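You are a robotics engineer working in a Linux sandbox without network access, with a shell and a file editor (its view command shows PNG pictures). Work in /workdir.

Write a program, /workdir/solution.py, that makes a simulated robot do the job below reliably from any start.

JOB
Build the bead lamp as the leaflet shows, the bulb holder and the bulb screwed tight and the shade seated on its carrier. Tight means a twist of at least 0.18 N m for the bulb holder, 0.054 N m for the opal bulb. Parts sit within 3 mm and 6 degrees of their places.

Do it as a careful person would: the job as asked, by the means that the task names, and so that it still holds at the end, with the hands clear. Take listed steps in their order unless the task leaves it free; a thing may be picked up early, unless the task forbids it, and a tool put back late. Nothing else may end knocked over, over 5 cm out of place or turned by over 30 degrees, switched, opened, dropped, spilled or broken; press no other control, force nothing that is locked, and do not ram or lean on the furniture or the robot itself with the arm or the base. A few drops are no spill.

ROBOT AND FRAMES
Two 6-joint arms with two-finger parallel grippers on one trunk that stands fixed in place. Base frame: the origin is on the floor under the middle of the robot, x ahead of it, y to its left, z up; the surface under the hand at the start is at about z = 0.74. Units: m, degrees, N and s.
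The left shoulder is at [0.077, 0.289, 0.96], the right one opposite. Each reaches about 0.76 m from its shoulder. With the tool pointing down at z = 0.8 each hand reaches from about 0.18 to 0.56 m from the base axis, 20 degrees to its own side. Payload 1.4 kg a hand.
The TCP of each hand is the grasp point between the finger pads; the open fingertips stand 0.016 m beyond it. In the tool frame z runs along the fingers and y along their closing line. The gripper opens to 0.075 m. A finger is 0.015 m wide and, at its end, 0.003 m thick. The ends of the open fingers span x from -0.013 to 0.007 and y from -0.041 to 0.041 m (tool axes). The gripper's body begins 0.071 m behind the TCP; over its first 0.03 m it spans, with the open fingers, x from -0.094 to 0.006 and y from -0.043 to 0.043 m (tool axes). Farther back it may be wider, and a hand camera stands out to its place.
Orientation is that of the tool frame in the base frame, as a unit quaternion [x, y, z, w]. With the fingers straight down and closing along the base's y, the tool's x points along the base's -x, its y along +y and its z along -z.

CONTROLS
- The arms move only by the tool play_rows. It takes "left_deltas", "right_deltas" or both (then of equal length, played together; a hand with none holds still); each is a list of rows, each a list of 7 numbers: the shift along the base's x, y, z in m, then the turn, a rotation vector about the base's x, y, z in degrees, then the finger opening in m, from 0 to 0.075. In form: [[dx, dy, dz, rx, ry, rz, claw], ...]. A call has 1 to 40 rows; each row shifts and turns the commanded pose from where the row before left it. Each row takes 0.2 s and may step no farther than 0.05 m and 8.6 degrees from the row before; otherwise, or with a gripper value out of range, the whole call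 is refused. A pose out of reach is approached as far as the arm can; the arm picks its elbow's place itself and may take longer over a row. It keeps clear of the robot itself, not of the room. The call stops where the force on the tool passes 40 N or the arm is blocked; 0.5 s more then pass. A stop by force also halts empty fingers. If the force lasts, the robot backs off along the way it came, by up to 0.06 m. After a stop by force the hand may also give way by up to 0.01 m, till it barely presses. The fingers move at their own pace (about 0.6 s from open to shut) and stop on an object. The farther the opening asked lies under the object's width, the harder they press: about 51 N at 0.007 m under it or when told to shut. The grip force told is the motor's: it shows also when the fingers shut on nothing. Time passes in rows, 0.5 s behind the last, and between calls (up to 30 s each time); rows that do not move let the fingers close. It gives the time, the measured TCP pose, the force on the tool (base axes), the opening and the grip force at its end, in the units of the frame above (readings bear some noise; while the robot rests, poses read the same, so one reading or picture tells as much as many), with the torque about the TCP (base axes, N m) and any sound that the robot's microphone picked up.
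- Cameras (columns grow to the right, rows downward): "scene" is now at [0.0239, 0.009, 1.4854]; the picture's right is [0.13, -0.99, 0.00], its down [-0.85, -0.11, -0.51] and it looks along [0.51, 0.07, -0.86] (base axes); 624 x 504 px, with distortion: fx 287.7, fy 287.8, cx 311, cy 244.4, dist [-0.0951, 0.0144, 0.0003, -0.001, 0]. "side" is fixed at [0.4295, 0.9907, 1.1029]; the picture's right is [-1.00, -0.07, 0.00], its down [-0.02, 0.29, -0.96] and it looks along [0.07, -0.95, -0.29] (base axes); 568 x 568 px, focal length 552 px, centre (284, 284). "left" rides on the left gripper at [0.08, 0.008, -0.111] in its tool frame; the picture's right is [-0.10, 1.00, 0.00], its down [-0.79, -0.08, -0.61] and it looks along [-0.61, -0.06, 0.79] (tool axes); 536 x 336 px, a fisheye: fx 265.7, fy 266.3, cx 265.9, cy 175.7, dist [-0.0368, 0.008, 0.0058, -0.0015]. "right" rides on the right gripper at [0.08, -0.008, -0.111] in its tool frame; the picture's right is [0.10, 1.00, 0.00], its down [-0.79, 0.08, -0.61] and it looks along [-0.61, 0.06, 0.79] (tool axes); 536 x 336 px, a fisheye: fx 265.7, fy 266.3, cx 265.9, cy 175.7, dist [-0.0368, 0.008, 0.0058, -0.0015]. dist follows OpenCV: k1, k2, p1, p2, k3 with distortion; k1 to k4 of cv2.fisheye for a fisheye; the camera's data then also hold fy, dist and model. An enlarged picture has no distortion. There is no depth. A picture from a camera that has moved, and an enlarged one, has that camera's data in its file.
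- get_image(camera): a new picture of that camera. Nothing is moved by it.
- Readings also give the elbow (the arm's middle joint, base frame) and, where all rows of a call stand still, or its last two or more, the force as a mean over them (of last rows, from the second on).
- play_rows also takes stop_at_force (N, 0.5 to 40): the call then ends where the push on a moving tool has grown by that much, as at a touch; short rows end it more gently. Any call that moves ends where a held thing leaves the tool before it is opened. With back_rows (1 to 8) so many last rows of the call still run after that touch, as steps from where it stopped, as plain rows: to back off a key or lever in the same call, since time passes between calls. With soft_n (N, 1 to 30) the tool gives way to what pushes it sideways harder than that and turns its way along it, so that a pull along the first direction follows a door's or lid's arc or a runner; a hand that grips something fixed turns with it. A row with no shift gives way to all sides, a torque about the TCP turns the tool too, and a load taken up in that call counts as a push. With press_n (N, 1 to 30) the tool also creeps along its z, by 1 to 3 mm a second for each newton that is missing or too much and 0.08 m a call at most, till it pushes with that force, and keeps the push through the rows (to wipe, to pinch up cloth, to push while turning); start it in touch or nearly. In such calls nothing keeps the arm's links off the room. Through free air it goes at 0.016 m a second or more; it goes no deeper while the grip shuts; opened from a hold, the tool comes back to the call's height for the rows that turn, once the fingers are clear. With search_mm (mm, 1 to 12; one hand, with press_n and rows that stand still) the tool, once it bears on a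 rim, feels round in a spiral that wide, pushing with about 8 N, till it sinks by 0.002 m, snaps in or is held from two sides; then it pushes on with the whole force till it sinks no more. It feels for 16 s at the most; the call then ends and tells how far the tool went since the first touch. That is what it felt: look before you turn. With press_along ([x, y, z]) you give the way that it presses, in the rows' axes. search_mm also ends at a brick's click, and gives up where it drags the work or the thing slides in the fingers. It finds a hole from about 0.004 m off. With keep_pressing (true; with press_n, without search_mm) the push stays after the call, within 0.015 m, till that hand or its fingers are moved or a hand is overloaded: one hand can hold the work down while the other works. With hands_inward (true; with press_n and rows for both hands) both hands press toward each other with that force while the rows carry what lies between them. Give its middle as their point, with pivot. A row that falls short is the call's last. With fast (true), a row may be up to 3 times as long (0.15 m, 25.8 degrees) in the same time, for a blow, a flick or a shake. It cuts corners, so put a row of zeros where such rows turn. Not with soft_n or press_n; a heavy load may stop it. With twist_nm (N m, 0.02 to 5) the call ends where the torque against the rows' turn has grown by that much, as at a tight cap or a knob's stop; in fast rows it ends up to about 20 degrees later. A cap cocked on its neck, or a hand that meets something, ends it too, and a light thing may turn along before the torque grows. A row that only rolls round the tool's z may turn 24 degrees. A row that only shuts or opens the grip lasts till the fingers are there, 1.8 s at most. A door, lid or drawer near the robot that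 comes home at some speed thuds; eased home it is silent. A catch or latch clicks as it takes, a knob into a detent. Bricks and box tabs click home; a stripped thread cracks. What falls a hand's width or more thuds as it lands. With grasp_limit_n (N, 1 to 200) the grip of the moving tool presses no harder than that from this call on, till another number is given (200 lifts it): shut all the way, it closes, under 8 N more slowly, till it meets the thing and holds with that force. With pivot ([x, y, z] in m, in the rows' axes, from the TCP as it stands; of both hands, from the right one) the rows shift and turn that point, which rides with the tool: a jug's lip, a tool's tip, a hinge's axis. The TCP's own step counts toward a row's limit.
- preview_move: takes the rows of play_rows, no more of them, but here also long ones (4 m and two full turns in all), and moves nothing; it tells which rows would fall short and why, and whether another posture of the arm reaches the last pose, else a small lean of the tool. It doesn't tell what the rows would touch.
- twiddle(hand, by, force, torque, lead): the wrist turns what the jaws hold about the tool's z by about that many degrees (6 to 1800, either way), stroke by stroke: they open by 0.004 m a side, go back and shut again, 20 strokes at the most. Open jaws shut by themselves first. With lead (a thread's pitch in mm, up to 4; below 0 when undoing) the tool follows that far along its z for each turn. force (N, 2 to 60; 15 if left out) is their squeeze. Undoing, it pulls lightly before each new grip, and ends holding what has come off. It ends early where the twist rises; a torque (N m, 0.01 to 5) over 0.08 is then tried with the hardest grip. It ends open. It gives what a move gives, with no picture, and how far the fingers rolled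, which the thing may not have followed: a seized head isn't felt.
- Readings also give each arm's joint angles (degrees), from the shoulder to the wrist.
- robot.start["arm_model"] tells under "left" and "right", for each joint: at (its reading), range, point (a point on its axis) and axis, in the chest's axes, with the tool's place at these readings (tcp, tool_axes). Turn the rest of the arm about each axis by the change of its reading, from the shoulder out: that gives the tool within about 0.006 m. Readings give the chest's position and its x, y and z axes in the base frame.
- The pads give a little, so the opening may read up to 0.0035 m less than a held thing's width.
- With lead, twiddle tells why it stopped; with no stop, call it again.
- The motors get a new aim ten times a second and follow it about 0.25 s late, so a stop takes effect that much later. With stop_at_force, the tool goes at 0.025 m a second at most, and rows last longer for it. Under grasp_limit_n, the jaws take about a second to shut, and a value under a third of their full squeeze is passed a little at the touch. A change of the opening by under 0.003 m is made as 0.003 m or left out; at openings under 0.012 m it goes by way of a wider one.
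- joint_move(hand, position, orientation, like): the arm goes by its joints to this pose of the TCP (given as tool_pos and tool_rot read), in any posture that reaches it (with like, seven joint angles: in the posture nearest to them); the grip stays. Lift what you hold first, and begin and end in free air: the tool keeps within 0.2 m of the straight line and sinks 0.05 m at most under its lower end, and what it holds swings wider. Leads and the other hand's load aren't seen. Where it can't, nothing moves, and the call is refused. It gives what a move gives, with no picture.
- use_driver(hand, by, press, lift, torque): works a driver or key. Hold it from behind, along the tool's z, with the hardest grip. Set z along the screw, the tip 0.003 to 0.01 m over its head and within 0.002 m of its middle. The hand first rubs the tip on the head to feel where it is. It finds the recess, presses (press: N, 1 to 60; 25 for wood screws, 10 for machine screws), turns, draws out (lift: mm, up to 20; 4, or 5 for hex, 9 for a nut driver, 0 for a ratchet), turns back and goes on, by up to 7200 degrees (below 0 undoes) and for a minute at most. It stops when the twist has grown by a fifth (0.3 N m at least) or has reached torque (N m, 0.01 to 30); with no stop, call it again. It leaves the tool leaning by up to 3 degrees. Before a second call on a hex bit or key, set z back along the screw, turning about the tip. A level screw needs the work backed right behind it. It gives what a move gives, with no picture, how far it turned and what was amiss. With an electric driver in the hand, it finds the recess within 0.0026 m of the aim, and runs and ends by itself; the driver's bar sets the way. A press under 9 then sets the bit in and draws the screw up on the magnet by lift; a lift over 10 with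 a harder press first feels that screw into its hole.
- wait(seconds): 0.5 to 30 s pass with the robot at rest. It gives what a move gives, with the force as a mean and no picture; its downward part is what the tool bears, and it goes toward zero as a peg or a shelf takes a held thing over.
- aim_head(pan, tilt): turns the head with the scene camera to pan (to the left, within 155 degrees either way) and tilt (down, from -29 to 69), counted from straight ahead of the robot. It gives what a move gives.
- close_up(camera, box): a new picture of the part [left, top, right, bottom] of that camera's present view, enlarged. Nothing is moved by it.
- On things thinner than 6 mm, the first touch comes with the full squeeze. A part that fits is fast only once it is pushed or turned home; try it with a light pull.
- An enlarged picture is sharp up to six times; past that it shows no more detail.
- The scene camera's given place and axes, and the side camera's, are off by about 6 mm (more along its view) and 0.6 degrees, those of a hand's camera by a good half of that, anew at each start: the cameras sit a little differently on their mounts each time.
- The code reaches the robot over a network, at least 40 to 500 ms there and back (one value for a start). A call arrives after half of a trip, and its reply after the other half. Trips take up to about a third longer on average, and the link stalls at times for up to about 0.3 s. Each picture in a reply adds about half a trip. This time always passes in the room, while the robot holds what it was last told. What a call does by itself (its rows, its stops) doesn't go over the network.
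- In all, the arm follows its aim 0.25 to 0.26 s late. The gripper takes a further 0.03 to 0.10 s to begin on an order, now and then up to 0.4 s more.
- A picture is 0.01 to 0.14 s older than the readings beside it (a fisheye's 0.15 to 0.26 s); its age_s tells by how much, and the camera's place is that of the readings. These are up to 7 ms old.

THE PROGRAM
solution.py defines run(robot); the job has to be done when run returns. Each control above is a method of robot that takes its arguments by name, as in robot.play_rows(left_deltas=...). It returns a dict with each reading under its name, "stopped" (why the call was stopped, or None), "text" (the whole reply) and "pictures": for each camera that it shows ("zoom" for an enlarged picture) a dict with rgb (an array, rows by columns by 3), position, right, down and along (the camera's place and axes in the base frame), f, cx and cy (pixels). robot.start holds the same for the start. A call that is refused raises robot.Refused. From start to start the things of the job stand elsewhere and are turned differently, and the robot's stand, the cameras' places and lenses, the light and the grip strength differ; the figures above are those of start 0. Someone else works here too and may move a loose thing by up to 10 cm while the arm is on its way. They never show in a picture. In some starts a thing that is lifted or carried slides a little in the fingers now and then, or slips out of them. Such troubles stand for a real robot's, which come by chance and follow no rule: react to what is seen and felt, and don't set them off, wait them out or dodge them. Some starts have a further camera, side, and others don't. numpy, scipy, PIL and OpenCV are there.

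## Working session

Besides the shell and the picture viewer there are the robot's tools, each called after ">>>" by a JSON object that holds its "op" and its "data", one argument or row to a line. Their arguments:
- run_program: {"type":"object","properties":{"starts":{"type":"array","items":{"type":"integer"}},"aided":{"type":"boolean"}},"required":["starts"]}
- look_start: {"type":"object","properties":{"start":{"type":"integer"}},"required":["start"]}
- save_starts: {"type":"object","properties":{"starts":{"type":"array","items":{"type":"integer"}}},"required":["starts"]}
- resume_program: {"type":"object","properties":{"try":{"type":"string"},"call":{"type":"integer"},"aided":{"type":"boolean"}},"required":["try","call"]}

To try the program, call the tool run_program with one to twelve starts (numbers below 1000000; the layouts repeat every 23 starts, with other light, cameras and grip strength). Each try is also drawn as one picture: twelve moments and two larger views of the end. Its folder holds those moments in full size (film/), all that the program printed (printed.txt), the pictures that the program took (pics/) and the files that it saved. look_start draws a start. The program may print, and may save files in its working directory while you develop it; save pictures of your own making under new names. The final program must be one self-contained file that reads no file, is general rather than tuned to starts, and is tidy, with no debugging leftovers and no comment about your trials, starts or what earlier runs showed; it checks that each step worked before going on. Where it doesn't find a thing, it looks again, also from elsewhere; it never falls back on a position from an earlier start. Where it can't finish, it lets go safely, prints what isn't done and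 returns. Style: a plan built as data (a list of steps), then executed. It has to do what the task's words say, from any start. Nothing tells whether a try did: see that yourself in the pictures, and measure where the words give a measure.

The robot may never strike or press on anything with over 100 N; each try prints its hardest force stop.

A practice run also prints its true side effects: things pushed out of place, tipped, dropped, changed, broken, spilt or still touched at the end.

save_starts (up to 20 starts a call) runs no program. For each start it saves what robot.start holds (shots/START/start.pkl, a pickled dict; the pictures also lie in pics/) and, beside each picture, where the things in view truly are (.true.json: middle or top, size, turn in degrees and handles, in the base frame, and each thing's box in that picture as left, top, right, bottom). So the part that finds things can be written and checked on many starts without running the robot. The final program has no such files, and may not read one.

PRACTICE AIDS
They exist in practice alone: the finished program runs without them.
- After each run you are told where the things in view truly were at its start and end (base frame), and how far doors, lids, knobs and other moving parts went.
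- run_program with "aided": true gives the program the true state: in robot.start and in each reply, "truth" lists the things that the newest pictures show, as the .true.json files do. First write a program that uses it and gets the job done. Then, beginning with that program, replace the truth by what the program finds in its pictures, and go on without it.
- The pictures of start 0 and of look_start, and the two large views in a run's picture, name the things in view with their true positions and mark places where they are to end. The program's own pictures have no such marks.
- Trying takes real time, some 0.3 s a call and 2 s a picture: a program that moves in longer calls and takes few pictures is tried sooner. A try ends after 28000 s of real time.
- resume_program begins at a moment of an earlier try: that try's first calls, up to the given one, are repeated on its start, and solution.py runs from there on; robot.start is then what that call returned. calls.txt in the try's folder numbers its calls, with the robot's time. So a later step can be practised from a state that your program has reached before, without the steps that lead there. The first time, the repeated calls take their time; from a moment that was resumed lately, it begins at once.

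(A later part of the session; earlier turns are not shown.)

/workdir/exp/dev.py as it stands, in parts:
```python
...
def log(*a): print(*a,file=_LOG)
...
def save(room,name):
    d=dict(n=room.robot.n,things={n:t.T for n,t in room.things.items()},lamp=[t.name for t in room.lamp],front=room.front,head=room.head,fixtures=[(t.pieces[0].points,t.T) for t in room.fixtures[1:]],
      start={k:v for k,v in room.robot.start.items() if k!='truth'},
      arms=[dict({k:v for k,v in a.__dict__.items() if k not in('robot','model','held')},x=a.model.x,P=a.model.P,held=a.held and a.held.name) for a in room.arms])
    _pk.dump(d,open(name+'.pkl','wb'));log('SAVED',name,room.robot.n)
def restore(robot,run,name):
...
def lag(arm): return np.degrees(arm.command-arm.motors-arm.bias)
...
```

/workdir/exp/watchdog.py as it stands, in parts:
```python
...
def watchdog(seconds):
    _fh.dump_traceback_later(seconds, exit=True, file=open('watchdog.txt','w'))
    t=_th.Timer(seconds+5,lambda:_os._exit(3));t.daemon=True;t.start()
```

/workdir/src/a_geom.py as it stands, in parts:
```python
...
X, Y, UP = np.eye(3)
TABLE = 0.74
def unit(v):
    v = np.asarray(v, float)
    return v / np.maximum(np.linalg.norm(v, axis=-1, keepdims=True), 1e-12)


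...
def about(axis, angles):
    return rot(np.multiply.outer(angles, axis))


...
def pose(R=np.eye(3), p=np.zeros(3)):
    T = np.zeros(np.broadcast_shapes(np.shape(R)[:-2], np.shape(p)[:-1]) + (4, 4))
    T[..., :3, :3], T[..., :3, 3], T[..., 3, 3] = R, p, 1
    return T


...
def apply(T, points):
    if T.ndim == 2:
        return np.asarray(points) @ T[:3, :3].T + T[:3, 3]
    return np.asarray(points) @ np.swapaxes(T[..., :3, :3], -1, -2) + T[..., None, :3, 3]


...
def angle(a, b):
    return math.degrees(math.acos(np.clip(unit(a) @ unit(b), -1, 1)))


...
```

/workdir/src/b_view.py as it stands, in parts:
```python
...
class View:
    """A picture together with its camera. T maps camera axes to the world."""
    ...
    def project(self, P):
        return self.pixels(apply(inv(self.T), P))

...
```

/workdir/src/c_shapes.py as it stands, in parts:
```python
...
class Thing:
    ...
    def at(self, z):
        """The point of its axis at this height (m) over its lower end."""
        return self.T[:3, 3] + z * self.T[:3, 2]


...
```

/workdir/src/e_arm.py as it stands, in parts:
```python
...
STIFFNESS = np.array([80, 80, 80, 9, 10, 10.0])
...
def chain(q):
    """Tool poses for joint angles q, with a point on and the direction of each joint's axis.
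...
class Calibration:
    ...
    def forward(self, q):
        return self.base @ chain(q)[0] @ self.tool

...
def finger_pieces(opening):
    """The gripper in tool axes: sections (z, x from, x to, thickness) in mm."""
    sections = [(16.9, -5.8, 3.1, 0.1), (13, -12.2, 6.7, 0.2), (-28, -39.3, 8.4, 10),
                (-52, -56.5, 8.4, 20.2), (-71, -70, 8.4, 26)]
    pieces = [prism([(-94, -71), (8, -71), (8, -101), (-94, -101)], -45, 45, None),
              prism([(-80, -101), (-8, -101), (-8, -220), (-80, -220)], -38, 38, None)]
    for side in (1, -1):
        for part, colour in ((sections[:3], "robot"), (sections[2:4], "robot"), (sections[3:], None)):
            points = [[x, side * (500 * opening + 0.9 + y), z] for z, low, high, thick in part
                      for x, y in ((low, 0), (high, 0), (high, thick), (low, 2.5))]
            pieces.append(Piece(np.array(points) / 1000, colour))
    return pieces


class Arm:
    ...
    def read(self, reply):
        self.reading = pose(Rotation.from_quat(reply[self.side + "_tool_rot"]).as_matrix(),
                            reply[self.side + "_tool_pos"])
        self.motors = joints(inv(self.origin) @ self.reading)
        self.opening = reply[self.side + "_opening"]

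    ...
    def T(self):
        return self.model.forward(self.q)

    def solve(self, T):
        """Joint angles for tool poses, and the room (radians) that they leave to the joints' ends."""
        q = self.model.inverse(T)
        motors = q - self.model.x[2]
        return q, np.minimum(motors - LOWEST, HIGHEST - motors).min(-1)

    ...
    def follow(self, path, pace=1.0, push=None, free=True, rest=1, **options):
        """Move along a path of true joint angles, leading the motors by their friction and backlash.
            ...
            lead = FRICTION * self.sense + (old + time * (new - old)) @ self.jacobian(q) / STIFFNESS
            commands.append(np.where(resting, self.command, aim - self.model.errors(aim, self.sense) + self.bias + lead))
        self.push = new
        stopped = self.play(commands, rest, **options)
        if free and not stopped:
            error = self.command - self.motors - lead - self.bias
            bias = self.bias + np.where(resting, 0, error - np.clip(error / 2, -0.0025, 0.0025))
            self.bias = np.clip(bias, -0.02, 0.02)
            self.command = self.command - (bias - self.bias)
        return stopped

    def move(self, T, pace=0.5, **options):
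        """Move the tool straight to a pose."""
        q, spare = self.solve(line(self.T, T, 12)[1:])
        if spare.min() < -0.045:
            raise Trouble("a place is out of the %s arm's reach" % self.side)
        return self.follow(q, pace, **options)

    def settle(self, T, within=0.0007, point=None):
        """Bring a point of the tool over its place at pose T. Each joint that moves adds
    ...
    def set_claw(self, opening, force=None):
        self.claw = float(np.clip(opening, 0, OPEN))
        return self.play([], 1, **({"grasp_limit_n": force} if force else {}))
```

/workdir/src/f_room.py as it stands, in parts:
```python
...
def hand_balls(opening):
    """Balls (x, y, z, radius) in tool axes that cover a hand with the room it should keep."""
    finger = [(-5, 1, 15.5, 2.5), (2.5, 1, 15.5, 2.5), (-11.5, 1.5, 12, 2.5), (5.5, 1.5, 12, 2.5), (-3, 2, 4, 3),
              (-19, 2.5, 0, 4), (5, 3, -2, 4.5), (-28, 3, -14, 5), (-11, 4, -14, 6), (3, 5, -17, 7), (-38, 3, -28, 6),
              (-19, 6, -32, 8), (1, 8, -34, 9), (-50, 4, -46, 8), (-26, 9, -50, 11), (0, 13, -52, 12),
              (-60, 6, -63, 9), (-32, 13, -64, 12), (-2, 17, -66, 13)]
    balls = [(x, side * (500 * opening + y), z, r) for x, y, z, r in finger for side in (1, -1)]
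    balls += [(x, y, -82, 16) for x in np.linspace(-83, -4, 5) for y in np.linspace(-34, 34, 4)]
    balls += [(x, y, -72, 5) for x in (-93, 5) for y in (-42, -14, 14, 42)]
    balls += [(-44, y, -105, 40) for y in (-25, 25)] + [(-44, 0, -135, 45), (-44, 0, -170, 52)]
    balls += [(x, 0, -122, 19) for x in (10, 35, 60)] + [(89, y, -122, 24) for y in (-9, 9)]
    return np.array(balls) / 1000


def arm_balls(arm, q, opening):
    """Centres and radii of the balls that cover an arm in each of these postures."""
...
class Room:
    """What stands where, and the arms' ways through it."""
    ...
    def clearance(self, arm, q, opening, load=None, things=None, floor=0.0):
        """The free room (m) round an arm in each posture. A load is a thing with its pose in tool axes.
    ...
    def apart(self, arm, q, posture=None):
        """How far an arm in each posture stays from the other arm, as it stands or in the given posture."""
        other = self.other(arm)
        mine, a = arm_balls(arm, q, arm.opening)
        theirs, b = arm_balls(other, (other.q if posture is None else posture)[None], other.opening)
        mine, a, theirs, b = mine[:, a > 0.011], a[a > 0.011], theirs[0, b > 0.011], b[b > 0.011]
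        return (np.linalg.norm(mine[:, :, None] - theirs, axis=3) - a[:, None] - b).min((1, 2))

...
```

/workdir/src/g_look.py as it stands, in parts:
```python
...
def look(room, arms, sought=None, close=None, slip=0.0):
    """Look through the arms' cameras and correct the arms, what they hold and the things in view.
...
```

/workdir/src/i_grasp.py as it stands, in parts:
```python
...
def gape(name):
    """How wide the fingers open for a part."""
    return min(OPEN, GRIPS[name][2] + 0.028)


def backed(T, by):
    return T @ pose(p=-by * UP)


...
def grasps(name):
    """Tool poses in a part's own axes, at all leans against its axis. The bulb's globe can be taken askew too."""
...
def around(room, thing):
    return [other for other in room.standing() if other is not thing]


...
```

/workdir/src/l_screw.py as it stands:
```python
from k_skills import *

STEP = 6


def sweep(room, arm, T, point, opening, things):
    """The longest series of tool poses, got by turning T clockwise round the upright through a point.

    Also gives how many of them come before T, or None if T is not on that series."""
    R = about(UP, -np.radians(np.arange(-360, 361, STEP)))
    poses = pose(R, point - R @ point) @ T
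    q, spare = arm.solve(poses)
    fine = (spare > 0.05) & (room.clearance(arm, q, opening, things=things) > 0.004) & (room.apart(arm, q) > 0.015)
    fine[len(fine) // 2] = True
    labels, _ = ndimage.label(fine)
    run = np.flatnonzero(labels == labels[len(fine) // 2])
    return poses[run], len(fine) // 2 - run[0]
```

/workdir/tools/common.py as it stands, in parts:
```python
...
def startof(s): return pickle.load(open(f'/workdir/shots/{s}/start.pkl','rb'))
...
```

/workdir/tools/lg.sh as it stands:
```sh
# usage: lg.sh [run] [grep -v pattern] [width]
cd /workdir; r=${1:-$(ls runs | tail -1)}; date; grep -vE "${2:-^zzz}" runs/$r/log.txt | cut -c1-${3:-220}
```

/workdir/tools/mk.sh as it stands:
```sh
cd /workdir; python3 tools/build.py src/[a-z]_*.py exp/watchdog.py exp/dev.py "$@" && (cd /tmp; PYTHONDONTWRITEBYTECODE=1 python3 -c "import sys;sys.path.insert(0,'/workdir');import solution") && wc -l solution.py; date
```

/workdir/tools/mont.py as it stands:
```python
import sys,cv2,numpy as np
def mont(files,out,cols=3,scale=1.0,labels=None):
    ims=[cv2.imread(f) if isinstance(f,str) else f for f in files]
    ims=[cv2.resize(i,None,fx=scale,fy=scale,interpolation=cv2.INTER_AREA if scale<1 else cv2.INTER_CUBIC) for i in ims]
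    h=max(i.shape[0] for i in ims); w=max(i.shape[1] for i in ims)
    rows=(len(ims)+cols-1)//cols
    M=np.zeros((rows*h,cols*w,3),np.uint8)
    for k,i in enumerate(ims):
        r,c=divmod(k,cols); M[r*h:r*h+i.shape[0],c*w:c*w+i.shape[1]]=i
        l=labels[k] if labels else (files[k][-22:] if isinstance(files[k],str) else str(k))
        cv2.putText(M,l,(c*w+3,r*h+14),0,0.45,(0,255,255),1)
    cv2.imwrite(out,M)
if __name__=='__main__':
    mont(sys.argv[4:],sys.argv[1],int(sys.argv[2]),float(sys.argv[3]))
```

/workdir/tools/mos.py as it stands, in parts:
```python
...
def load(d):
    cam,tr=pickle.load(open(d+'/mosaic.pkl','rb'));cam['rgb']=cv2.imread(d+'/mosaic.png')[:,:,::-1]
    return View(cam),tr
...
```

View /workdir/view/a.png

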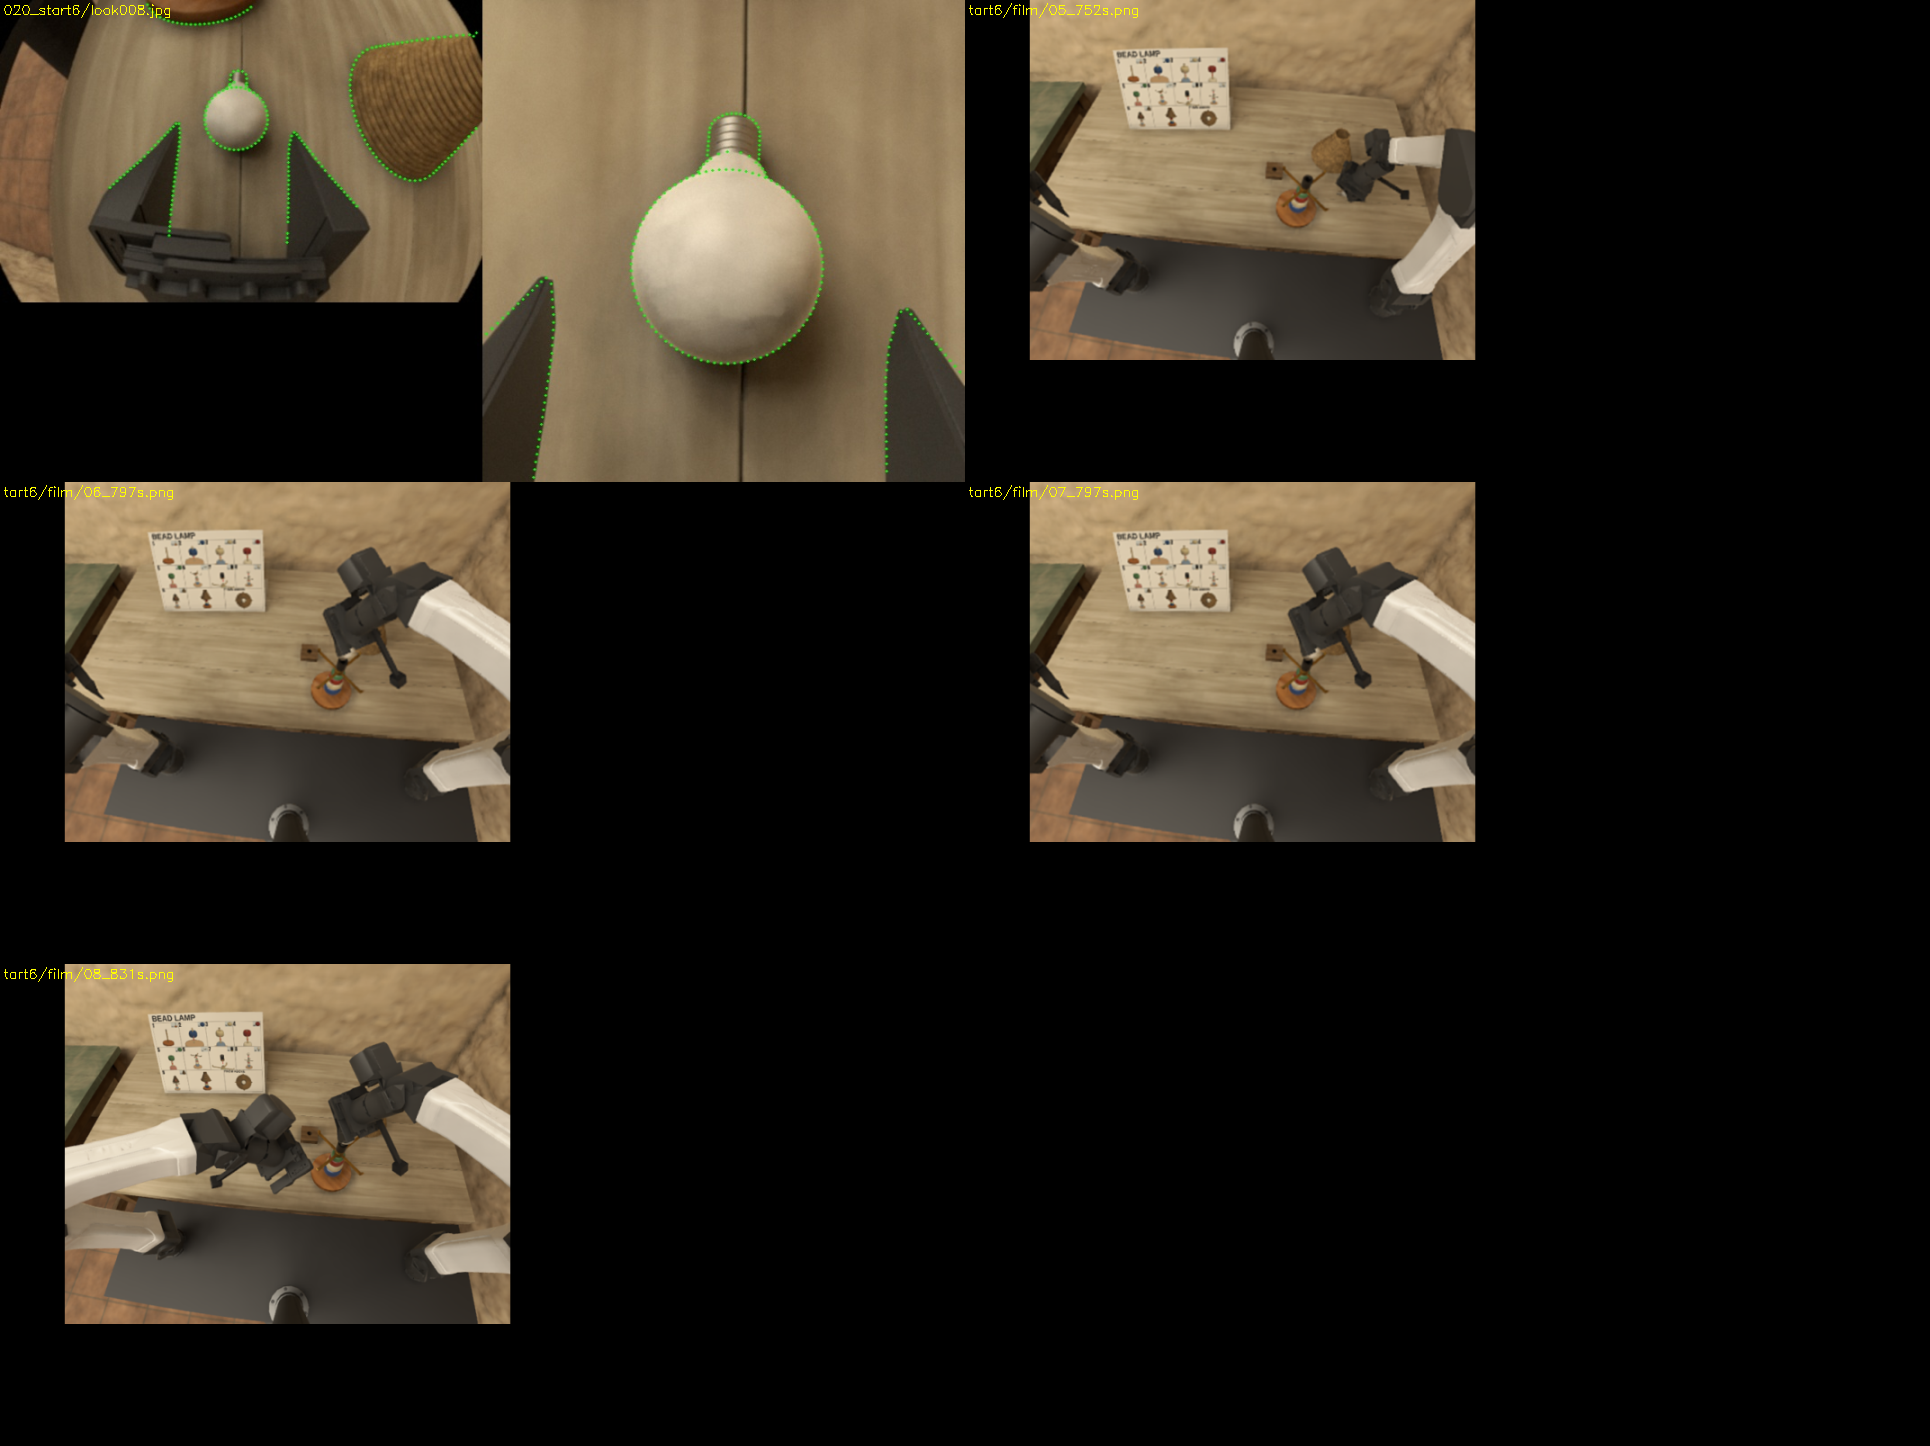

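```bash
cd /workdir; cat > /tmp/g.py <<'E'
import sys;sys.path.insert(0,'/workdir/tools')
from common import *
from l_screw import *
class F: pass
d=pickle.load(open('/workdir/runs/020_start6/bheld.pkl','rb'));f=F();f.start=d['start'];room=Room(f);R=room.arms[0]
R.model.x=d['arms'][0]['x']
for q in ([-27.0,49.9,16.1,47.9,41.3,56.6],[-24.6,50.8,18.7,41.7,43.3,60.8],[-23.5,50.8,18.5,41.1,42.3,61.1]):
    q=np.radians(q);T=R.model.forward(q);print(T[:3])
    c,r=arm_balls(R,q[None],0.073);z=c[0,:,2]-r-TABLE;i=np.argsort(z)[:5];B=hand_balls(0.073)
    print([( (B[k]*1000).round().tolist() if k<len(B) else k,round(z[k]*1000,1)) for k in i])
print(chain(q)[1]+R.origin[:3,3])
print(d['arms'][0]['grip'],d['things']['bulb'])
E
python3 /tmp/g.py; grep -E "#45[4-9]" runs/020_start6/log.txt | tail -1 | cut -c150-900
```

```text
[[ 0.0262  0.9991  0.0323  0.3806]
 [ 0.6809 -0.0415  0.7312 -0.3054]
 [ 0.7319  0.0029 -0.6814  0.7855]]
[([-93.0, -42.0, -72.0, 5.0], np.float64(21.4)), ([-93.0, -14.0, -72.0, 5.0], np.float64(21.4)), ([-93.0, 14.0, -72.0, 5.0], np.float64(21.5)), ([-93.0, 42.0, -72.0, 5.0], np.float64(21.6)), ([-83.0, -34.0, -82.0, 16.0], np.float64(24.5))]
[[ 0.0387  0.998   0.05    0.3845]
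 [ 0.6718 -0.063   0.738  -0.2887]
 [ 0.7397  0.0051 -0.6729  0.7738]]
[([-93.0, -42.0, -72.0, 5.0], np.float64(8.2)), ([-93.0, -14.0, -72.0, 5.0], np.float64(8.3)), ([-93.0, 14.0, -72.0, 5.0], np.float64(8.5)), ([-93.0, 42.0, -72.0, 5.0], np.float64(8.6)), ([-83.0, -34.0, -82.0, 16.0], np.float64(11.4))]
[[ 0.0221  0.9991  0.0359  0.3856]
 [ 0.6875 -0.0412  0.725  -0.2849]
 [ 0.7258  0.0086 -0.6878  0.7708]]
[([-93.0, -42.0, -72.0, 5.0], np.float64(7.5)), ([-93.0, -14.0, -72.0, 5.0], np.float64(7.7)), ([-93.0, 14.0, -72.0, 5.0], np.float64(8.0)), ([-93.0, 42.0, -72.0, 5.0], np.float64(8.2)), ([-83.0, -34.0, -82.0, 16.0], np.float64(10.7))]
[[ 0.0599 -0.2999  0.9601]
 [ 0.0782 -0.3079  0.9601]
 [ 0.2658 -0.3895  1.127 ]
 [ 0.3967 -0.4464  0.919 ]
 [ 0.3731 -0.4361  0.8496]
 [ 0.3731 -0.4361  0.8496]]
[[-0.9142 -0.0006 -0.4053  0.0147]
 [-0.0027  1.      0.0047 -0.0002]
 [ 0.4053  0.0054 -0.9142  0.0518]
 [ 0.      0.      0.      1.    ]] [[-0.0106  0.9999 -0.0085  0.3868]
 [-0.3295 -0.0115 -0.9441 -0.2253]
 [-0.9441 -0.0072  0.3296  0.7487]
 [ 0.      0.      0.      1.    ]]
 tool passed its limit at 40 N (the readings are from after the stop); the commanded pose is now the measured one stops so far: 1, the hardest at 40 N | stopped in row 3 (right hand): the force on the tool passed its limit at 40 N (the readings are from after the stop); the commanded pose is now the measured one
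```

```bash
cd /workdir; cat > /tmp/g.py <<'E'
import sys;sys.path.insert(0,'/workdir/tools')
from common import *
from l_screw import *
class F: pass
ims=[]
for s in range(23):
    d=startof(s)
    if 'side' not in d['pictures']: continue
    f=F();f.start=d;room=Room(f);v=View(d['pictures']['side'])
    for a in room.arms:
        dist=np.linalg.norm(a.T[:3,3]-v.T[:3,3]);c=abs(a.T[:3,1]@unit(a.T[:3,3]-v.T[:3,3]))
        ims.append((dist/c**3,s,a,v))
ims.sort(key=lambda x:x[0]);out=[]
for _,s,a,v in ims[:3]:
    uv=v.project(apply(a.T,[[-0.02,0,-0.06]]))[0];K=5;lo=(uv-60).astype(int).clip(0)
    im=cv2.resize(v.rgb[lo[1]:lo[1]+120,lo[0]:lo[0]+120,::-1],None,fx=K,fy=K,interpolation=cv2.INTER_CUBIC)
    im=(255*(im/255.)**0.55).astype(np.uint8)
    for b in hand_balls(0.075):
        P=apply(a.T,b[None,:3]);p=(v.project(P)[0]-lo+.5)*K;r=b[3]*v.f/np.linalg.norm(P-v.T[:3,3])*K
        if b[1]>=0: cv2.circle(im,tuple(int(x) for x in p),int(r),(0,255,0),1)
    out.append(im);print(s,a.side)
mont(out,'/workdir/view/a.png',3,1)
E
rm -f view/a.png; python3 /tmp/g.py
```

```text
16 left
17 left
10 left
```

View /workdir/view/a.png

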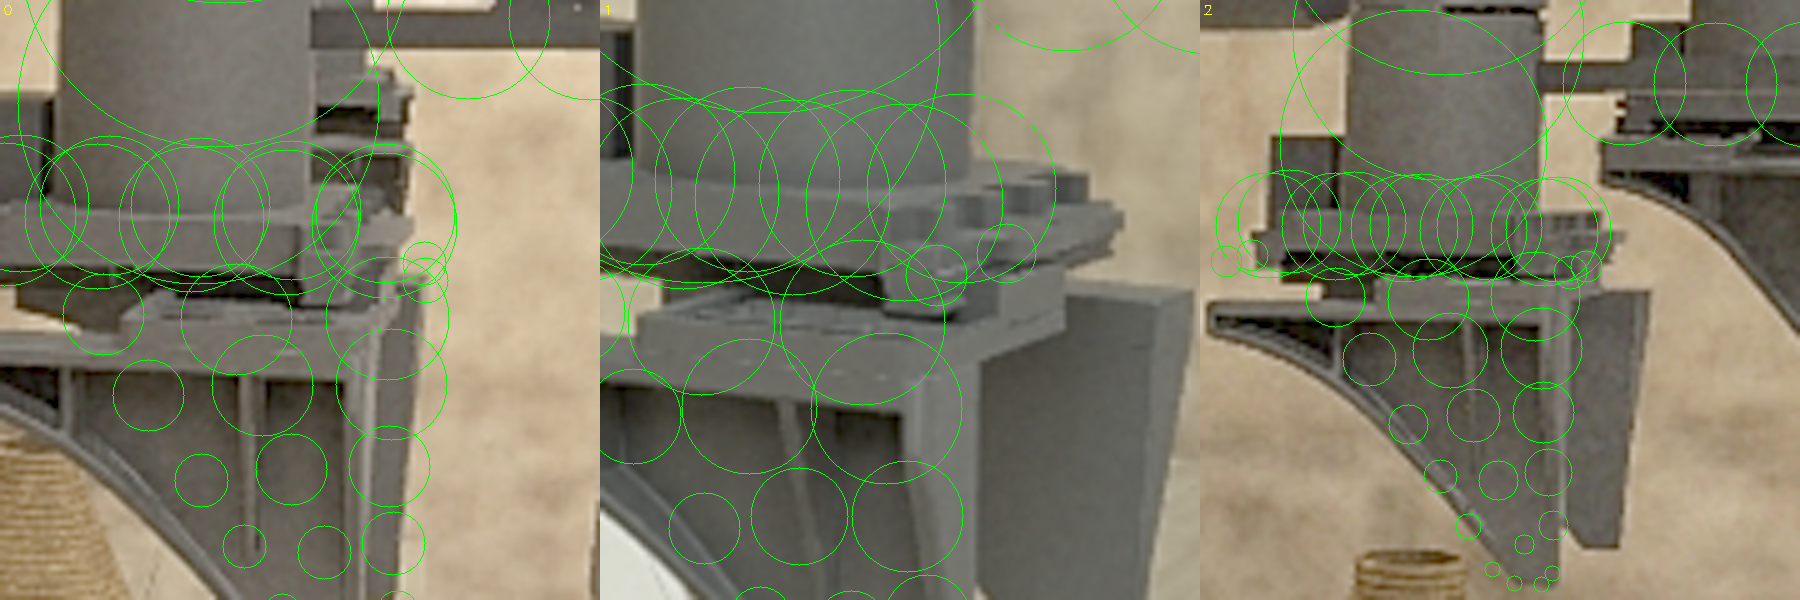

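```bash
cd /workdir; python3 - <<'E'
s=open('src/f_room.py').read()
a=s.index('    finger = [');b=s.index('    balls = [(x, side')
s=s[:a]+'''    finger = [(-5, 1, 15.5, 2.5), (2.5, 1, 15.5, 2.5), (-11.5, 1.5, 12, 2.5), (5.5, 1.5, 12, 2.5), (-3, 2, 4, 3),
              (-19, 2.5, 0, 4), (5, 3, -2, 4.5), (-30, 3, -14, 5), (-11, 4, -14, 6), (3, 5, -17, 7), (-42, 4, -28, 6),
              (-19, 6, -32, 8), (1, 8, -34, 9), (-56, 6, -44, 8), (-28, 9, -50, 11), (0, 13, -52, 12),
              (-73, 6, -53, 8), (-89, 3, -57, 7), (-89, 16, -57, 7), (-40, 15, -62, 12), (-2, 17, -66, 13)]
'''+s[b:]
open('src/f_room.py','w').write(s)
s=open('src/e_arm.py').read()
s=s.replace("(-52, -56.5, 8.4, 20.2), (-71, -70, 8.4, 26)]","(-46, -60, 8.4, 17.7), (-54, -94, 8.4, 21), (-71, -94, 8.4, 26)]")
s=s.replace('''            self.command = self.command - (bias - self.bias)
''','''            if np.abs(path[-1] - path[0]).max() > 0.3:
                self.command = self.command - (bias - self.bias)
''')
open('src/e_arm.py','w').write(s)
E
cat > src/l_screw.py <<'E'
from k_skills import *

STEP = 6
# For each screwed part: the force (N) of the grip, and the twist (N m) that it is given.
TWISTS = {"holder": (200, 0.33), "bulb": (14, 0.14)}


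def circling(room, arm, thing, T):
    """Tool poses got by turning T clockwise round a part, and in which of them the arm has room."""
    point = thing.at(0)
    R = about(UP, -np.radians(np.arange(0, 360, STEP)))
    poses = pose(R, point - R @ point) @ T
    q, spare = arm.solve(poses)
    free = room.clearance(arm, q, gape(thing.name), things=around(room, thing))
    return poses, (spare > 0.05) & (free > 0.004) & (room.apart(arm, q) > 0.015)


def best_stroke(room, arm, thing):
    """The tool poses of the longest stroke with which an arm can turn a part on the lamp."""
    P = pose(p=room.things["foot"].at(thing.at(0)[2] - TABLE))
    best, most = None, 0
    for G in grasps(thing.name):
        lean = angle(G[:3, 2], -UP)
        if lean < 25 and abs(G[2, 1]) < 0.01:
            poses, fine = circling(room, arm, thing, P @ G)
            labels, count = ndimage.label(np.r_[fine, fine])
            run = np.flatnonzero(labels == np.bincount(labels)[1:].argmax() + 1) % len(fine) if count else []
            if len(run) - lean / 3 > most:
                best, most = poses[run], len(run) - lean / 3
    return best
E
cat > exp/e9.py <<'E'
def tr(room):
    t=room.robot.truth;return [(t[n]['centre'][2],t[n]['yaw'],t[n]['tilt']) for n in('foot','holder','bulb')]
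def run(robot):
    watchdog(900)
    room=restore(robot,'020_start6','touch');R,L=room.arms;robot=room.robot;arm=R
    t=room.things['bulb'];foot=room.things['foot']
    def see():
        t.doubt=0.002;foot.doubt=0.002
        look(room,[R,L],None,np.array([foot.at(z)+[x,y,0] for z in(0.17,0.26) for x in(-.02,.02) for y in(-.02,.02)]))
        log('HEIGHT',(t.at(0)-foot.at(0))*1e3,round(angle(t.axis,UP),1),'tool',(R.T[:3,3]-foot.at(0))*1e3,round(angle(R.T[:3,2],-UP),1),tr(room))
    try:
        poses,fine=circling(room,arm,t,arm.T);n=min(np.argmin(np.r_[fine[1:],False]),10);log('FIRST',n)
        arm.follow(arm.solve(poses[:n+1])[0],1.0,push=[0,0,-2],free=False)
        arm.held=None;room.lamp.append(t);arm.set_claw(0.07);arm.move(backed(arm.T,0.005),push=[0,0,0],rest=2);see()
        tight=False
        for k in range(9):
            poses=best_stroke(room,arm,t);log('SWEEP',len(poses),angle(poses[0][:3,2],-UP))
            q=arm.solve(poses)[0];i=np.argmin(np.abs(q[:,5]-arm.q[5]))
            arm.follow(q[:i+1][::-1],2.0,rest=2);see();poses=best_stroke(room,arm,t);arm.settle(poses[0],0.001)
            arm.set_claw(0,14);save(room,'stroke%d'%k);q=arm.solve(poses)[0];i=1
            for _ in range(40):
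                n=2 if lag(arm)[5]>0.9 and i>1 else 5
                s=arm.follow(q[i:i+n],1.0,push=[0,0,-2],free=False);i+=n
                robot.get_image(camera='left');log('TRUTH',i,tr(room),robot.last['right_moment'],robot.last['right_opening'],np.degrees(arm.command-arm.motors))
                tight=np.degrees(arm.command-arm.motors)[5]>2.2
                if s or tight or i>=len(q): break
            arm.set_claw(0.07);arm.move(arm.T,push=[0,0,0],rest=2)
            see()
            if tight or s: break
        save(room,'tight')
    except Trouble as e: print('Trouble',e);log('TROUBLE',e)
    room.robot.get_image(camera='scene')
E
sh tools/mk.sh exp/e9.py
```

```text
1866 solution.py
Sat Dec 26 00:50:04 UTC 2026
```

>>> {"op": "resume_program", "data": {
  "try": "020_start6",
  "call": 483,
  "aided": true
}}

```text
start 6: the program ran to its end; ended at 1060 s after 167 calls; force stops 1, the hardest at 40 N; side effects: none; picture: runs/021_start6/film.png
truly, at the start (base frame, m): weighted lamp foot middle [0.45, 0.12, 0.825], turned -90.0 degrees; blue lamp bead middle [0.288, 0.27, 0.759], turned 71.0 degrees; cream lamp bead middle [0.404, 0.233, 0.756], turned -7.0 degrees; red lamp bead middle [0.564, 0.26, 0.754], turned -97.0 degrees; green lamp bead middle [0.327, 0.068, 0.752], turned -104.0 degrees; brass shade carrier middle [0.4, 0.512, 0.748], turned -142.0 degrees; coiled rope shade middle [0.562, -0.247, 0.806], turned 131.0 degrees; bulb holder middle [0.582, 0.069, 0.753], turned -178.0 degrees; opal bulb middle [0.556, -0.062, 0.757], turned 22.0 degrees; drilled bulb block middle [0.47, -0.03, 0.751], turned -90.0 degrees
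truly, at the end (base frame, m): weighted lamp foot middle [0.335, -0.109, 0.825], turned -133.0 degrees; blue lamp bead middle [0.335, -0.109, 0.781], turned 45.0 degrees; cream lamp bead middle [0.336, -0.109, 0.816], turned -85.0 degrees; red lamp bead middle [0.335, -0.109, 0.847], turned -176.0 degrees; green lamp bead middle [0.335, -0.109, 0.874], turned -146.0 degrees; brass shade carrier middle [0.335, -0.109, 0.894], turned 135.0 degrees; coiled rope shade middle [0.562, -0.247, 0.806], turned 131.0 degrees; bulb holder middle [0.335, -0.109, 0.923], turned 50.0 degrees; opal bulb middle [0.335, -0.109, 0.962], turned 154.0 degrees; drilled bulb block middle [0.47, -0.03, 0.751], turned -90.0 degrees
```

```bash
cd /workdir; sh tools/lg.sh 021_start6 'SAVED|^  #|miss|look' 200 | sed 's/\[(0.825, -13[0-9].0, 0), (0.923, [0-9.]*, 0), //' | awk '{print}' | awk 'NR<16 || /HEIGHT|SWEEP|FIRST/ || NR>62' | cut -c1-150; grep -i -E "crack|click|sound|thud" runs/021_start6/log.txt | cut -c1-300 | head
```

```text
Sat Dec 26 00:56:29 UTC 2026
FIRST 9
HEIGHT [  4.14  -2.48 197.11] 6.2 tool [ -9.29  -4.7  257.13] 28.6 (0.97, 135.0, 0)]
SWEEP 35 2.999999999999923
HEIGHT [  4.14  -2.44 197.61] 6.2 tool [  6.02 -10.37 245.35] 4.0 (0.97, 135.0, 0)]
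TRUTH 6 (0.97, 103.0, 0)] [0.05, -0.15, 0.08] 0.0435 [ 0.84  0.84 -1.02 -0.64 -0.68  1.64]
TRUTH 11 (0.97, 73.0, 0)] [0.01, -0.14, 0.1] 0.0435 [ 0.6   1.04 -1.53 -1.08 -0.66  1.38]
TRUTH 16 (0.97, 43.0, 0)] [0.01, -0.05, 0.09] 0.0435 [ 0.64  1.43 -2.22 -1.08 -1.48  1.51]
TRUTH 21 (0.969, 13.0, 0)] [0.17, 0.04, 0.05] 0.0435 [ 0.52  1.39 -2.39 -0.7  -2.25  1.57]
TRUTH 26 (0.969, -16.0, 0)] [0.22, -0.06, 0.06] 0.0435 [ 0.15  0.57 -2.08  0.06 -2.56  1.65]
TRUTH 31 (0.969, -46.0, 0)] [0.26, -0.11, 0.05] 0.0435 [-0.02  0.46 -1.95  0.51 -3.02  1.62]
TRUTH 36 (0.969, -58.0, 0)] [0.15, -0.2, 0.05] 0.0435 [-0.14  0.29 -1.66  0.65 -2.79  1.52]
HEIGHT [  4.1   -2.45 195.72] 6.8 tool [ -1.14  -2.55 250.21] 4.8 (0.969, -58.0, 0)]
SWEEP 37 2.9999999999998015
HEIGHT [  4.02  -2.45 196.03] 6.5 tool [  5.97  -6.02 244.02] 4.1 (0.969, -58.0, 0)]
HEIGHT [  3.95  -2.48 194.11] 6.7 tool [ -0.92   0.53 247.14] 4.4 (0.967, 99.0, 0)]
SWEEP 39 2.9999999999998015
HEIGHT [  3.81  -2.51 194.39] 6.5 tool [  8.41  -5.63 245.6 ] 3.6 (0.967, 99.0, 0)]
HEIGHT [  3.8   -2.48 192.74] 6.8 tool [  0.05  -1.61 240.67] 3.7 (0.966, -123.0, 0)]
SWEEP 39 2.9999999999998015
HEIGHT [  3.67  -2.51 192.55] 6.3 tool [  7.58  -7.64 242.85] 3.9 (0.966, -123.0, 0)]
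HEIGHT [  3.61  -2.51 190.87] 6.6 tool [ -0.55   1.46 242.48] 2.5 (0.964, 10.0, 0)]
SWEEP 39 2.9999999999998015
HEIGHT [  3.54  -2.53 190.74] 6.5 tool [  7.1   -6.48 243.84] 3.0 (0.964, 10.0, 0)]
HEIGHT [  3.47  -2.55 189.02] 6.6 tool [ -0.46  -1.39 239.22] 3.7 (0.962, 154.0, 0)]
```

```bash
cd /workdir; grep TRUTH runs/021_start6/log.txt | tail -30 | sed 's/\[(0.825, \(-13[0-9]\).0, 0), (0.923, \([0-9.]*\), 0), /\1 \2 /' | awk 'NR%3==0 || NR>16'; rm -f view/a.png; python3 tools/mont.py view/a.png 1 0.7 runs/021_start6/look001.jpg $(ls runs/021_start6/look* | tail -1); grep SAVED runs/021_start6/log.txt | tr '\n' ' '
```

```text
TRUTH 31 -133 49.0 (0.968, 123.0, 0)] [0.36, -0.15, 0.05] 0.0433 [ 0.25  0.86 -1.99  0.41 -2.95  1.83]
TRUTH 6 -133 50.0 (0.967, 69.0, 0)] [0.15, -0.01, 0.06] 0.0424 [ 1.33  1.27 -0.14 -1.03  0.23  1.95]
TRUTH 21 -133 50.0 (0.966, -22.0, 0)] [-0.04, -0.07, 0.09] 0.0424 [ 0.72  2.1  -1.76 -2.38 -1.69  1.78]
TRUTH 36 -133 50.0 (0.966, -111.0, 0)] [-0.11, 0.03, 0.04] 0.0422 [-0.07  0.89 -0.93  0.11 -3.45  1.77]
TRUTH 11 -133 50.0 (0.965, 176.0, 0)] [-0.02, -0.15, 0.06] 0.0428 [ 1.    1.47 -1.13 -1.5  -0.02  1.82]
TRUTH 21 -133 50.0 (0.965, 117.0, 0)] [0.1, 0.05, 0.06] 0.0428 [ 0.63  2.13 -2.29 -1.94 -1.19  1.7 ]
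TRUTH 26 -133 50.0 (0.964, 87.0, 0)] [0.0, 0.05, 0.09] 0.0428 [ 0.54  0.95 -1.59 -1.07 -2.27  1.84]
TRUTH 31 -133 50.0 (0.964, 58.0, 0)] [0.12, 0.01, 0.04] 0.0428 [ 0.23  0.86 -1.48 -0.5  -2.79  1.83]
TRUTH 36 -133 50.0 (0.964, 28.0, 0)] [0.01, -0.14, 0.06] 0.0426 [-0.03  0.78 -1.27  0.28 -2.85  1.74]
TRUTH 41 -133 50.0 (0.964, 10.0, 0)] [-0.02, -0.13, 0.05] 0.0426 [-0.01  0.74 -1.28  0.98 -2.14  1.8 ]
TRUTH 6 -133 50.0 (0.964, -21.0, 0)] [0.11, -0.11, 0.08] 0.0433 [ 1.3   1.46 -1.   -0.77  0.95  2.03]
TRUTH 8 -133 50.0 (0.963, -33.0, 0)] [0.09, -0.04, 0.1] 0.0433 [ 1.28  1.36 -1.05 -1.26  0.31  1.72]
TRUTH 13 -133 50.0 (0.963, -63.0, 0)] [-0.04, -0.01, 0.07] 0.0431 [ 0.96  1.62 -1.51 -1.8  -0.37  1.88]
TRUTH 18 -133 50.0 (0.963, -93.0, 0)] [-0.04, -0.02, 0.05] 0.0431 [ 0.84  1.91 -2.11 -1.91 -1.04  1.77]
TRUTH 23 -133 50.0 (0.963, -123.0, 0)] [0.09, -0.03, 0.04] 0.0431 [ 0.77  1.88 -2.21 -1.5  -2.01  1.98]
TRUTH 25 -133 50.0 (0.963, -135.0, 0)] [0.07, 0.07, 0.04] 0.0431 [ 0.68  1.   -1.76 -1.79 -2.31  2.13]
TRUTH 27 -133 50.0 (0.963, -147.0, 0)] [-0.02, 0.08, 0.07] 0.0431 [ 0.64  1.08 -1.95 -1.5  -2.58  1.94]
TRUTH 32 -133 50.0 (0.962, -177.0, 0)] [0.06, 0.03, 0.04] 0.0431 [ 0.18  1.05 -1.82 -0.26 -2.59  1.82]
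TRUTH 37 -133 50.0 (0.962, 154.0, 0)] [0.06, -0.22, 0.05] 0.0431 [ 0.02  0.71 -1.29  0.31 -2.75  2.31]
SAVED stroke0 498 SAVED stroke1 526 SAVED stroke2 563 SAVED stroke3 594 SAVED stroke4 625 SAVED tight 649 
```

View /workdir/view/a.png

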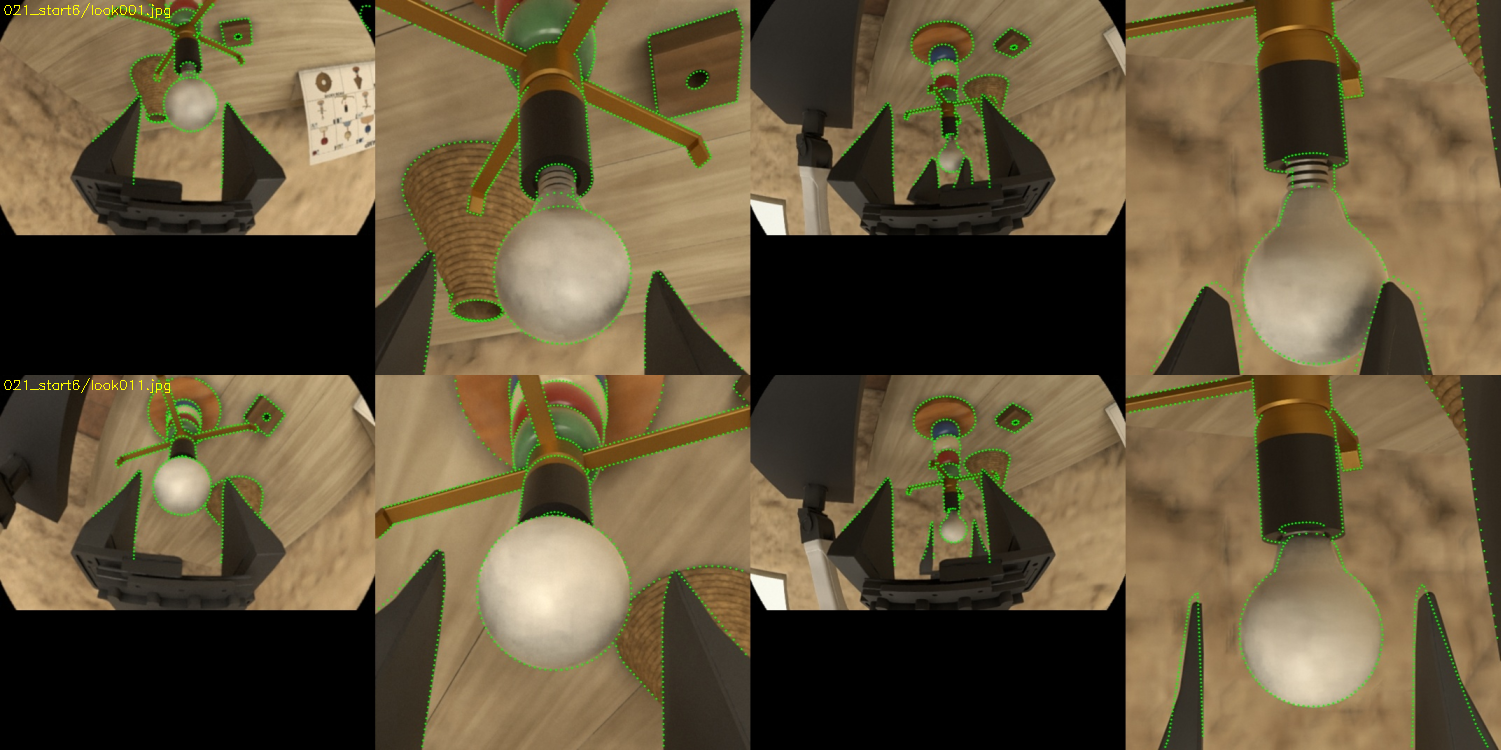

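```bash
cd /workdir; cat > tools/lagcmp.py <<'E'
import sys;sys.path.insert(0,'/workdir/tools')
from common import *
from l_screw import *
import re
def rows(run):
    L=open('/workdir/runs/%s/log.txt'%run).read().split('\n');A=np.loadtxt('/workdir/runs/%s/lag.txt'%run,ndmin=2);out=[];k=0
    for i,l in enumerate(L):
        if l.startswith('     miss'):
            p=L[i-1];F=eval(re.search(r'F (\[.*?\])',p).group(1));M=eval(re.search(r'M (\[.*?\])',p).group(1))
            q=np.radians(A[k,-6:]);T,pts,ax=chain(q);J=np.r_[np.cross(ax,T[:3,3]-pts).T,ax.T]
            out.append((int(p.split()[0][1:]),A[k],-np.r_[F,M]@J));k+=1
    return out
if __name__=='__main__':
    np.set_printoptions(precision=2)
    for n,a,tau in rows(sys.argv[1])[int(sys.argv[2]):int(sys.argv[3]):int(sys.argv[4])]:
        print(n,int(a[0]),'lag',a[11:17],'tau',np.degrees(tau/STIFFNESS),'q6',a[-1])
E
python3 tools/lagcmp.py 020_start6 0 40 3; echo; python3 tools/lagcmp.py 021_start6 0 12 1;  python3 tools/lagcmp.py 021_start6 -11 200 1
```

```text
408 0 lag [-0.21 -1.17  0.89 -0.77 -0.62  0.32] tau [-0.27 -0.41 -0.64 -2.58 -0.93  0.26] q6 20.4
418 0 lag [ 0.01  0.46  0.91 -1.62  0.18 -0.45] tau [  0.22  -0.68  -1.47 -13.56   0.74  -1.44] q6 -36.3
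425 0 lag [ 0.09 -0.36  0.08 -0.47  0.21 -0.3 ] tau [0.15 0.19 0.2  1.24 0.74 0.04] q6 -37.0
428 0 lag [ 0.06 -0.28 -0.99  0.94  0.13 -0.25] tau [0.07 0.95 1.23 9.01 0.26 0.73] q6 -37.5
434 0 lag [ 0.15 -0.13 -0.02  0.1   0.77 -0.49] tau [ 0.17  0.1   0.09 -0.14  0.85 -0.43] q6 -64.7
439 0 lag [-0.07 -0.51 -0.21  0.12  0.09 -0.6 ] tau [ 0.31  0.06 -0.34 -2.59  1.11 -0.5 ] q6 -66.6
445 0 lag [ 0.1  -0.2  -1.19  1.6   0.17  1.03] tau [-0.58 -0.17 -0.81 -3.81  0.42  1.34] q6 50.2
452 0 lag [ 1.51  0.8  -0.02 -0.35 -0.95  1.03] tau [1.64 2.15 0.8  0.05 0.25 0.42] q6 60.9
455 0 lag [ 1.51  1.87  0.67 -1.62 -0.81  0.  ] tau [ 3.26  4.25  1.19 -3.29  3.31 -0.19] q6 61.0
461 0 lag [ 0.49 -0.63 -0.03  0.14 -0.76  0.1 ] tau [ 0.08  0.38  0.85  4.38  0.14 -0.29] q6 5.1
472 0 lag [ 0.08 -0.8   0.19 -0.2  -0.21  0.19] tau [-0.16  0.33  1.04  6.   -0.59 -0.6 ] q6 3.1
479 0 lag [-0.03  0.46  0.95 -0.89  0.06  0.17] tau [-0.13  1.69  2.09  5.75 -0.64 -0.33] q6 2.2

484 0 lag [ 1.18  2.64 -2.17  3.82 -0.54  2.18] tau [ 0.33  0.21 -0.26 -3.17  1.49  0.78] q6 58.4
486 0 lag [ 0.95  0.94 -2.25  2.18 -0.8   1.26] tau [-0.26  0.06  0.55  4.33 -1.2  -0.96] q6 58.7
491 0 lag [ 0.71 -0.9   0.15 -0.16 -0.04  0.57] tau [-0.23  0.41  1.04  6.3  -0.21  1.  ] q6 -105.5
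496 0 lag [ 0.71 -0.98 -0.04 -0.63  0.38  1.6 ] tau [-0.31  0.08  0.63  4.71 -0.2   1.09] q6 -100.3
497 0 lag [ 0.76 -1.24 -0.02 -0.72  0.27  0.77] tau [-0.18 -0.    0.27  2.48 -0.58  0.12] q6 -101.1
499 0 lag [ 0.83  0.84 -1.02 -0.64 -0.68  1.64] tau [ 0.15  0.44 -0.66 -7.98  0.81 -0.82] q6 -69.5
501 0 lag [ 0.6   1.04 -1.53 -1.08 -0.66  1.38] tau [-0.24  0.13 -0.98 -8.89 -0.67 -0.64] q6 -40.4
503 0 lag [ 0.64  1.43 -2.22 -1.08 -1.48  1.51] tau [ -0.54   0.31  -0.98 -10.71  -1.9   -0.39] q6 -12.6
505 0 lag [ 0.52  1.39 -2.39 -0.7  -2.25  1.57] tau [-0.51  0.16 -0.65 -6.61 -2.73  0.12] q6 15.1
507 0 lag [ 0.15  0.57 -2.08  0.06 -2.56  1.65] tau [-0.41  0.14  0.62  5.35 -2.66 -0.5 ] q6 42.8
509 0 lag [-0.02  0.46 -1.95  0.51 -3.02  1.62] tau [-0.51  0.43  0.88  5.83 -3.53 -0.62] q6 71.4
511 0 lag [-0.14  0.29 -1.66  0.65 -2.79  1.52] tau [-0.8   0.32  0.9   6.79 -3.82 -0.7 ] q6 83.3
624 0 lag [ 0.77 -0.49 -0.18 -0.28 -0.17  0.71] tau [-0.19  0.19  1.03  7.52 -0.72  0.8 ] q6 -111.9
626 0 lag [ 1.3   1.46 -1.   -0.77  0.95  2.03] tau [ 0.43  0.29 -0.69 -7.12  1.41 -0.75] q6 -81.6
628 0 lag [ 1.28  1.36 -1.05 -1.26  0.3   1.72] tau [ 0.17  0.65  0.2  -2.29  1.02  0.26] q6 -69.5
630 0 lag [ 0.96  1.62 -1.51 -1.8  -0.37  1.88] tau [-0.21  0.16 -0.83 -8.45 -0.7  -0.68] q6 -40.8
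632 0 lag [ 0.84  1.91 -2.1  -1.91 -1.04  1.77] tau [ -0.4    0.15  -1.28 -12.37  -1.34  -0.57] q6 -12.7
634 0 lag [ 0.77  1.89 -2.21 -1.5  -2.    1.98] tau [-0.57 -0.01 -1.02 -8.47 -2.25  0.11] q6 14.7
636 0 lag [ 0.68  0.99 -1.76 -1.79 -2.31  2.13] tau [-0.34  0.62  0.87  3.09 -2.29 -0.4 ] q6 25.6
638 0 lag [ 0.64  1.08 -1.95 -1.5  -2.58  1.94] tau [-0.29  0.84  1.12  3.38 -2.   -0.34] q6 37.0
640 0 lag [ 0.17  1.05 -1.82 -0.26 -2.59  1.82] tau [-0.44  0.47  0.74  3.1  -2.74 -0.47] q6 65.5
642 0 lag [ 0.02  0.71 -1.29  0.31 -2.75  2.31] tau [-0.56  1.    1.31  5.61 -2.92 -0.37] q6 94.4
645 0 lag [ 0.71  0.51 -1.97  1.27  0.03  1.55] tau [-0.07 -0.15  0.07  1.6  -0.23  0.03] q6 94.8
```

```bash
cd /workdir; head -1 runs/021_start6/lag.txt | awk '{print $(NF-5),$(NF-4),$(NF-3),$(NF-2),$(NF-1),$NF}'; grep "#484" runs/021_start6/log.txt | cut -c1-600; python3 - <<'E'
import re
for run in('017_start6','021_start6'):
    out=[]
    for l in open('/workdir/runs/%s/log.txt'%run):
        m=re.search(r'play r(\d+) .*M (\[.*?\]) ([\d.]+) ([\d.]+)',l)
        if m and float(m.group(4))>8: out.append(('|' if m.group(1)=='1' else '')+'%.2f'%eval(m.group(2))[2])
    print(run,' '.join(out))
E
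```

```text
39.7 2.0 11.4 59.0 -21.6 58.4
  #484 t=830.7 play r12  [0.3298, -0.1092, 0.9897] F [-1.1, -2.6, 0.5] M [0.03, -0.07, 0.04] 0.0435 12.4  stops so far: 1, the hardest at 40 N
017_start6 0.10 0.09 0.08 |0.03 0.06 0.08 0.09 |-0.01 0.05 0.08 0.11 |-0.02 0.08 0.10 0.09 |0.02 0.08 0.09 0.03 |0.01 0.05 0.08 0.13 |0.01 0.07 0.06 0.19 |0.00 0.13 |-0.12 0.04 -0.01 0.04
021_start6 0.04 |-0.03 0.08 0.10 0.09 0.05 0.06 0.05 0.05 |-0.02 0.08 0.10 0.02 0.08 0.08 0.05 0.04 0.01 0.05 0.03 0.07 |0.04 0.06 0.06 0.08 0.09 0.04 0.06 0.04 0.04 |-0.04 0.12 0.06 0.13 0.06 0.09 0.04 0.06 0.05 |-0.03 0.08 0.10 0.07 0.05 0.04 0.04 0.07 0.04 0.05
```

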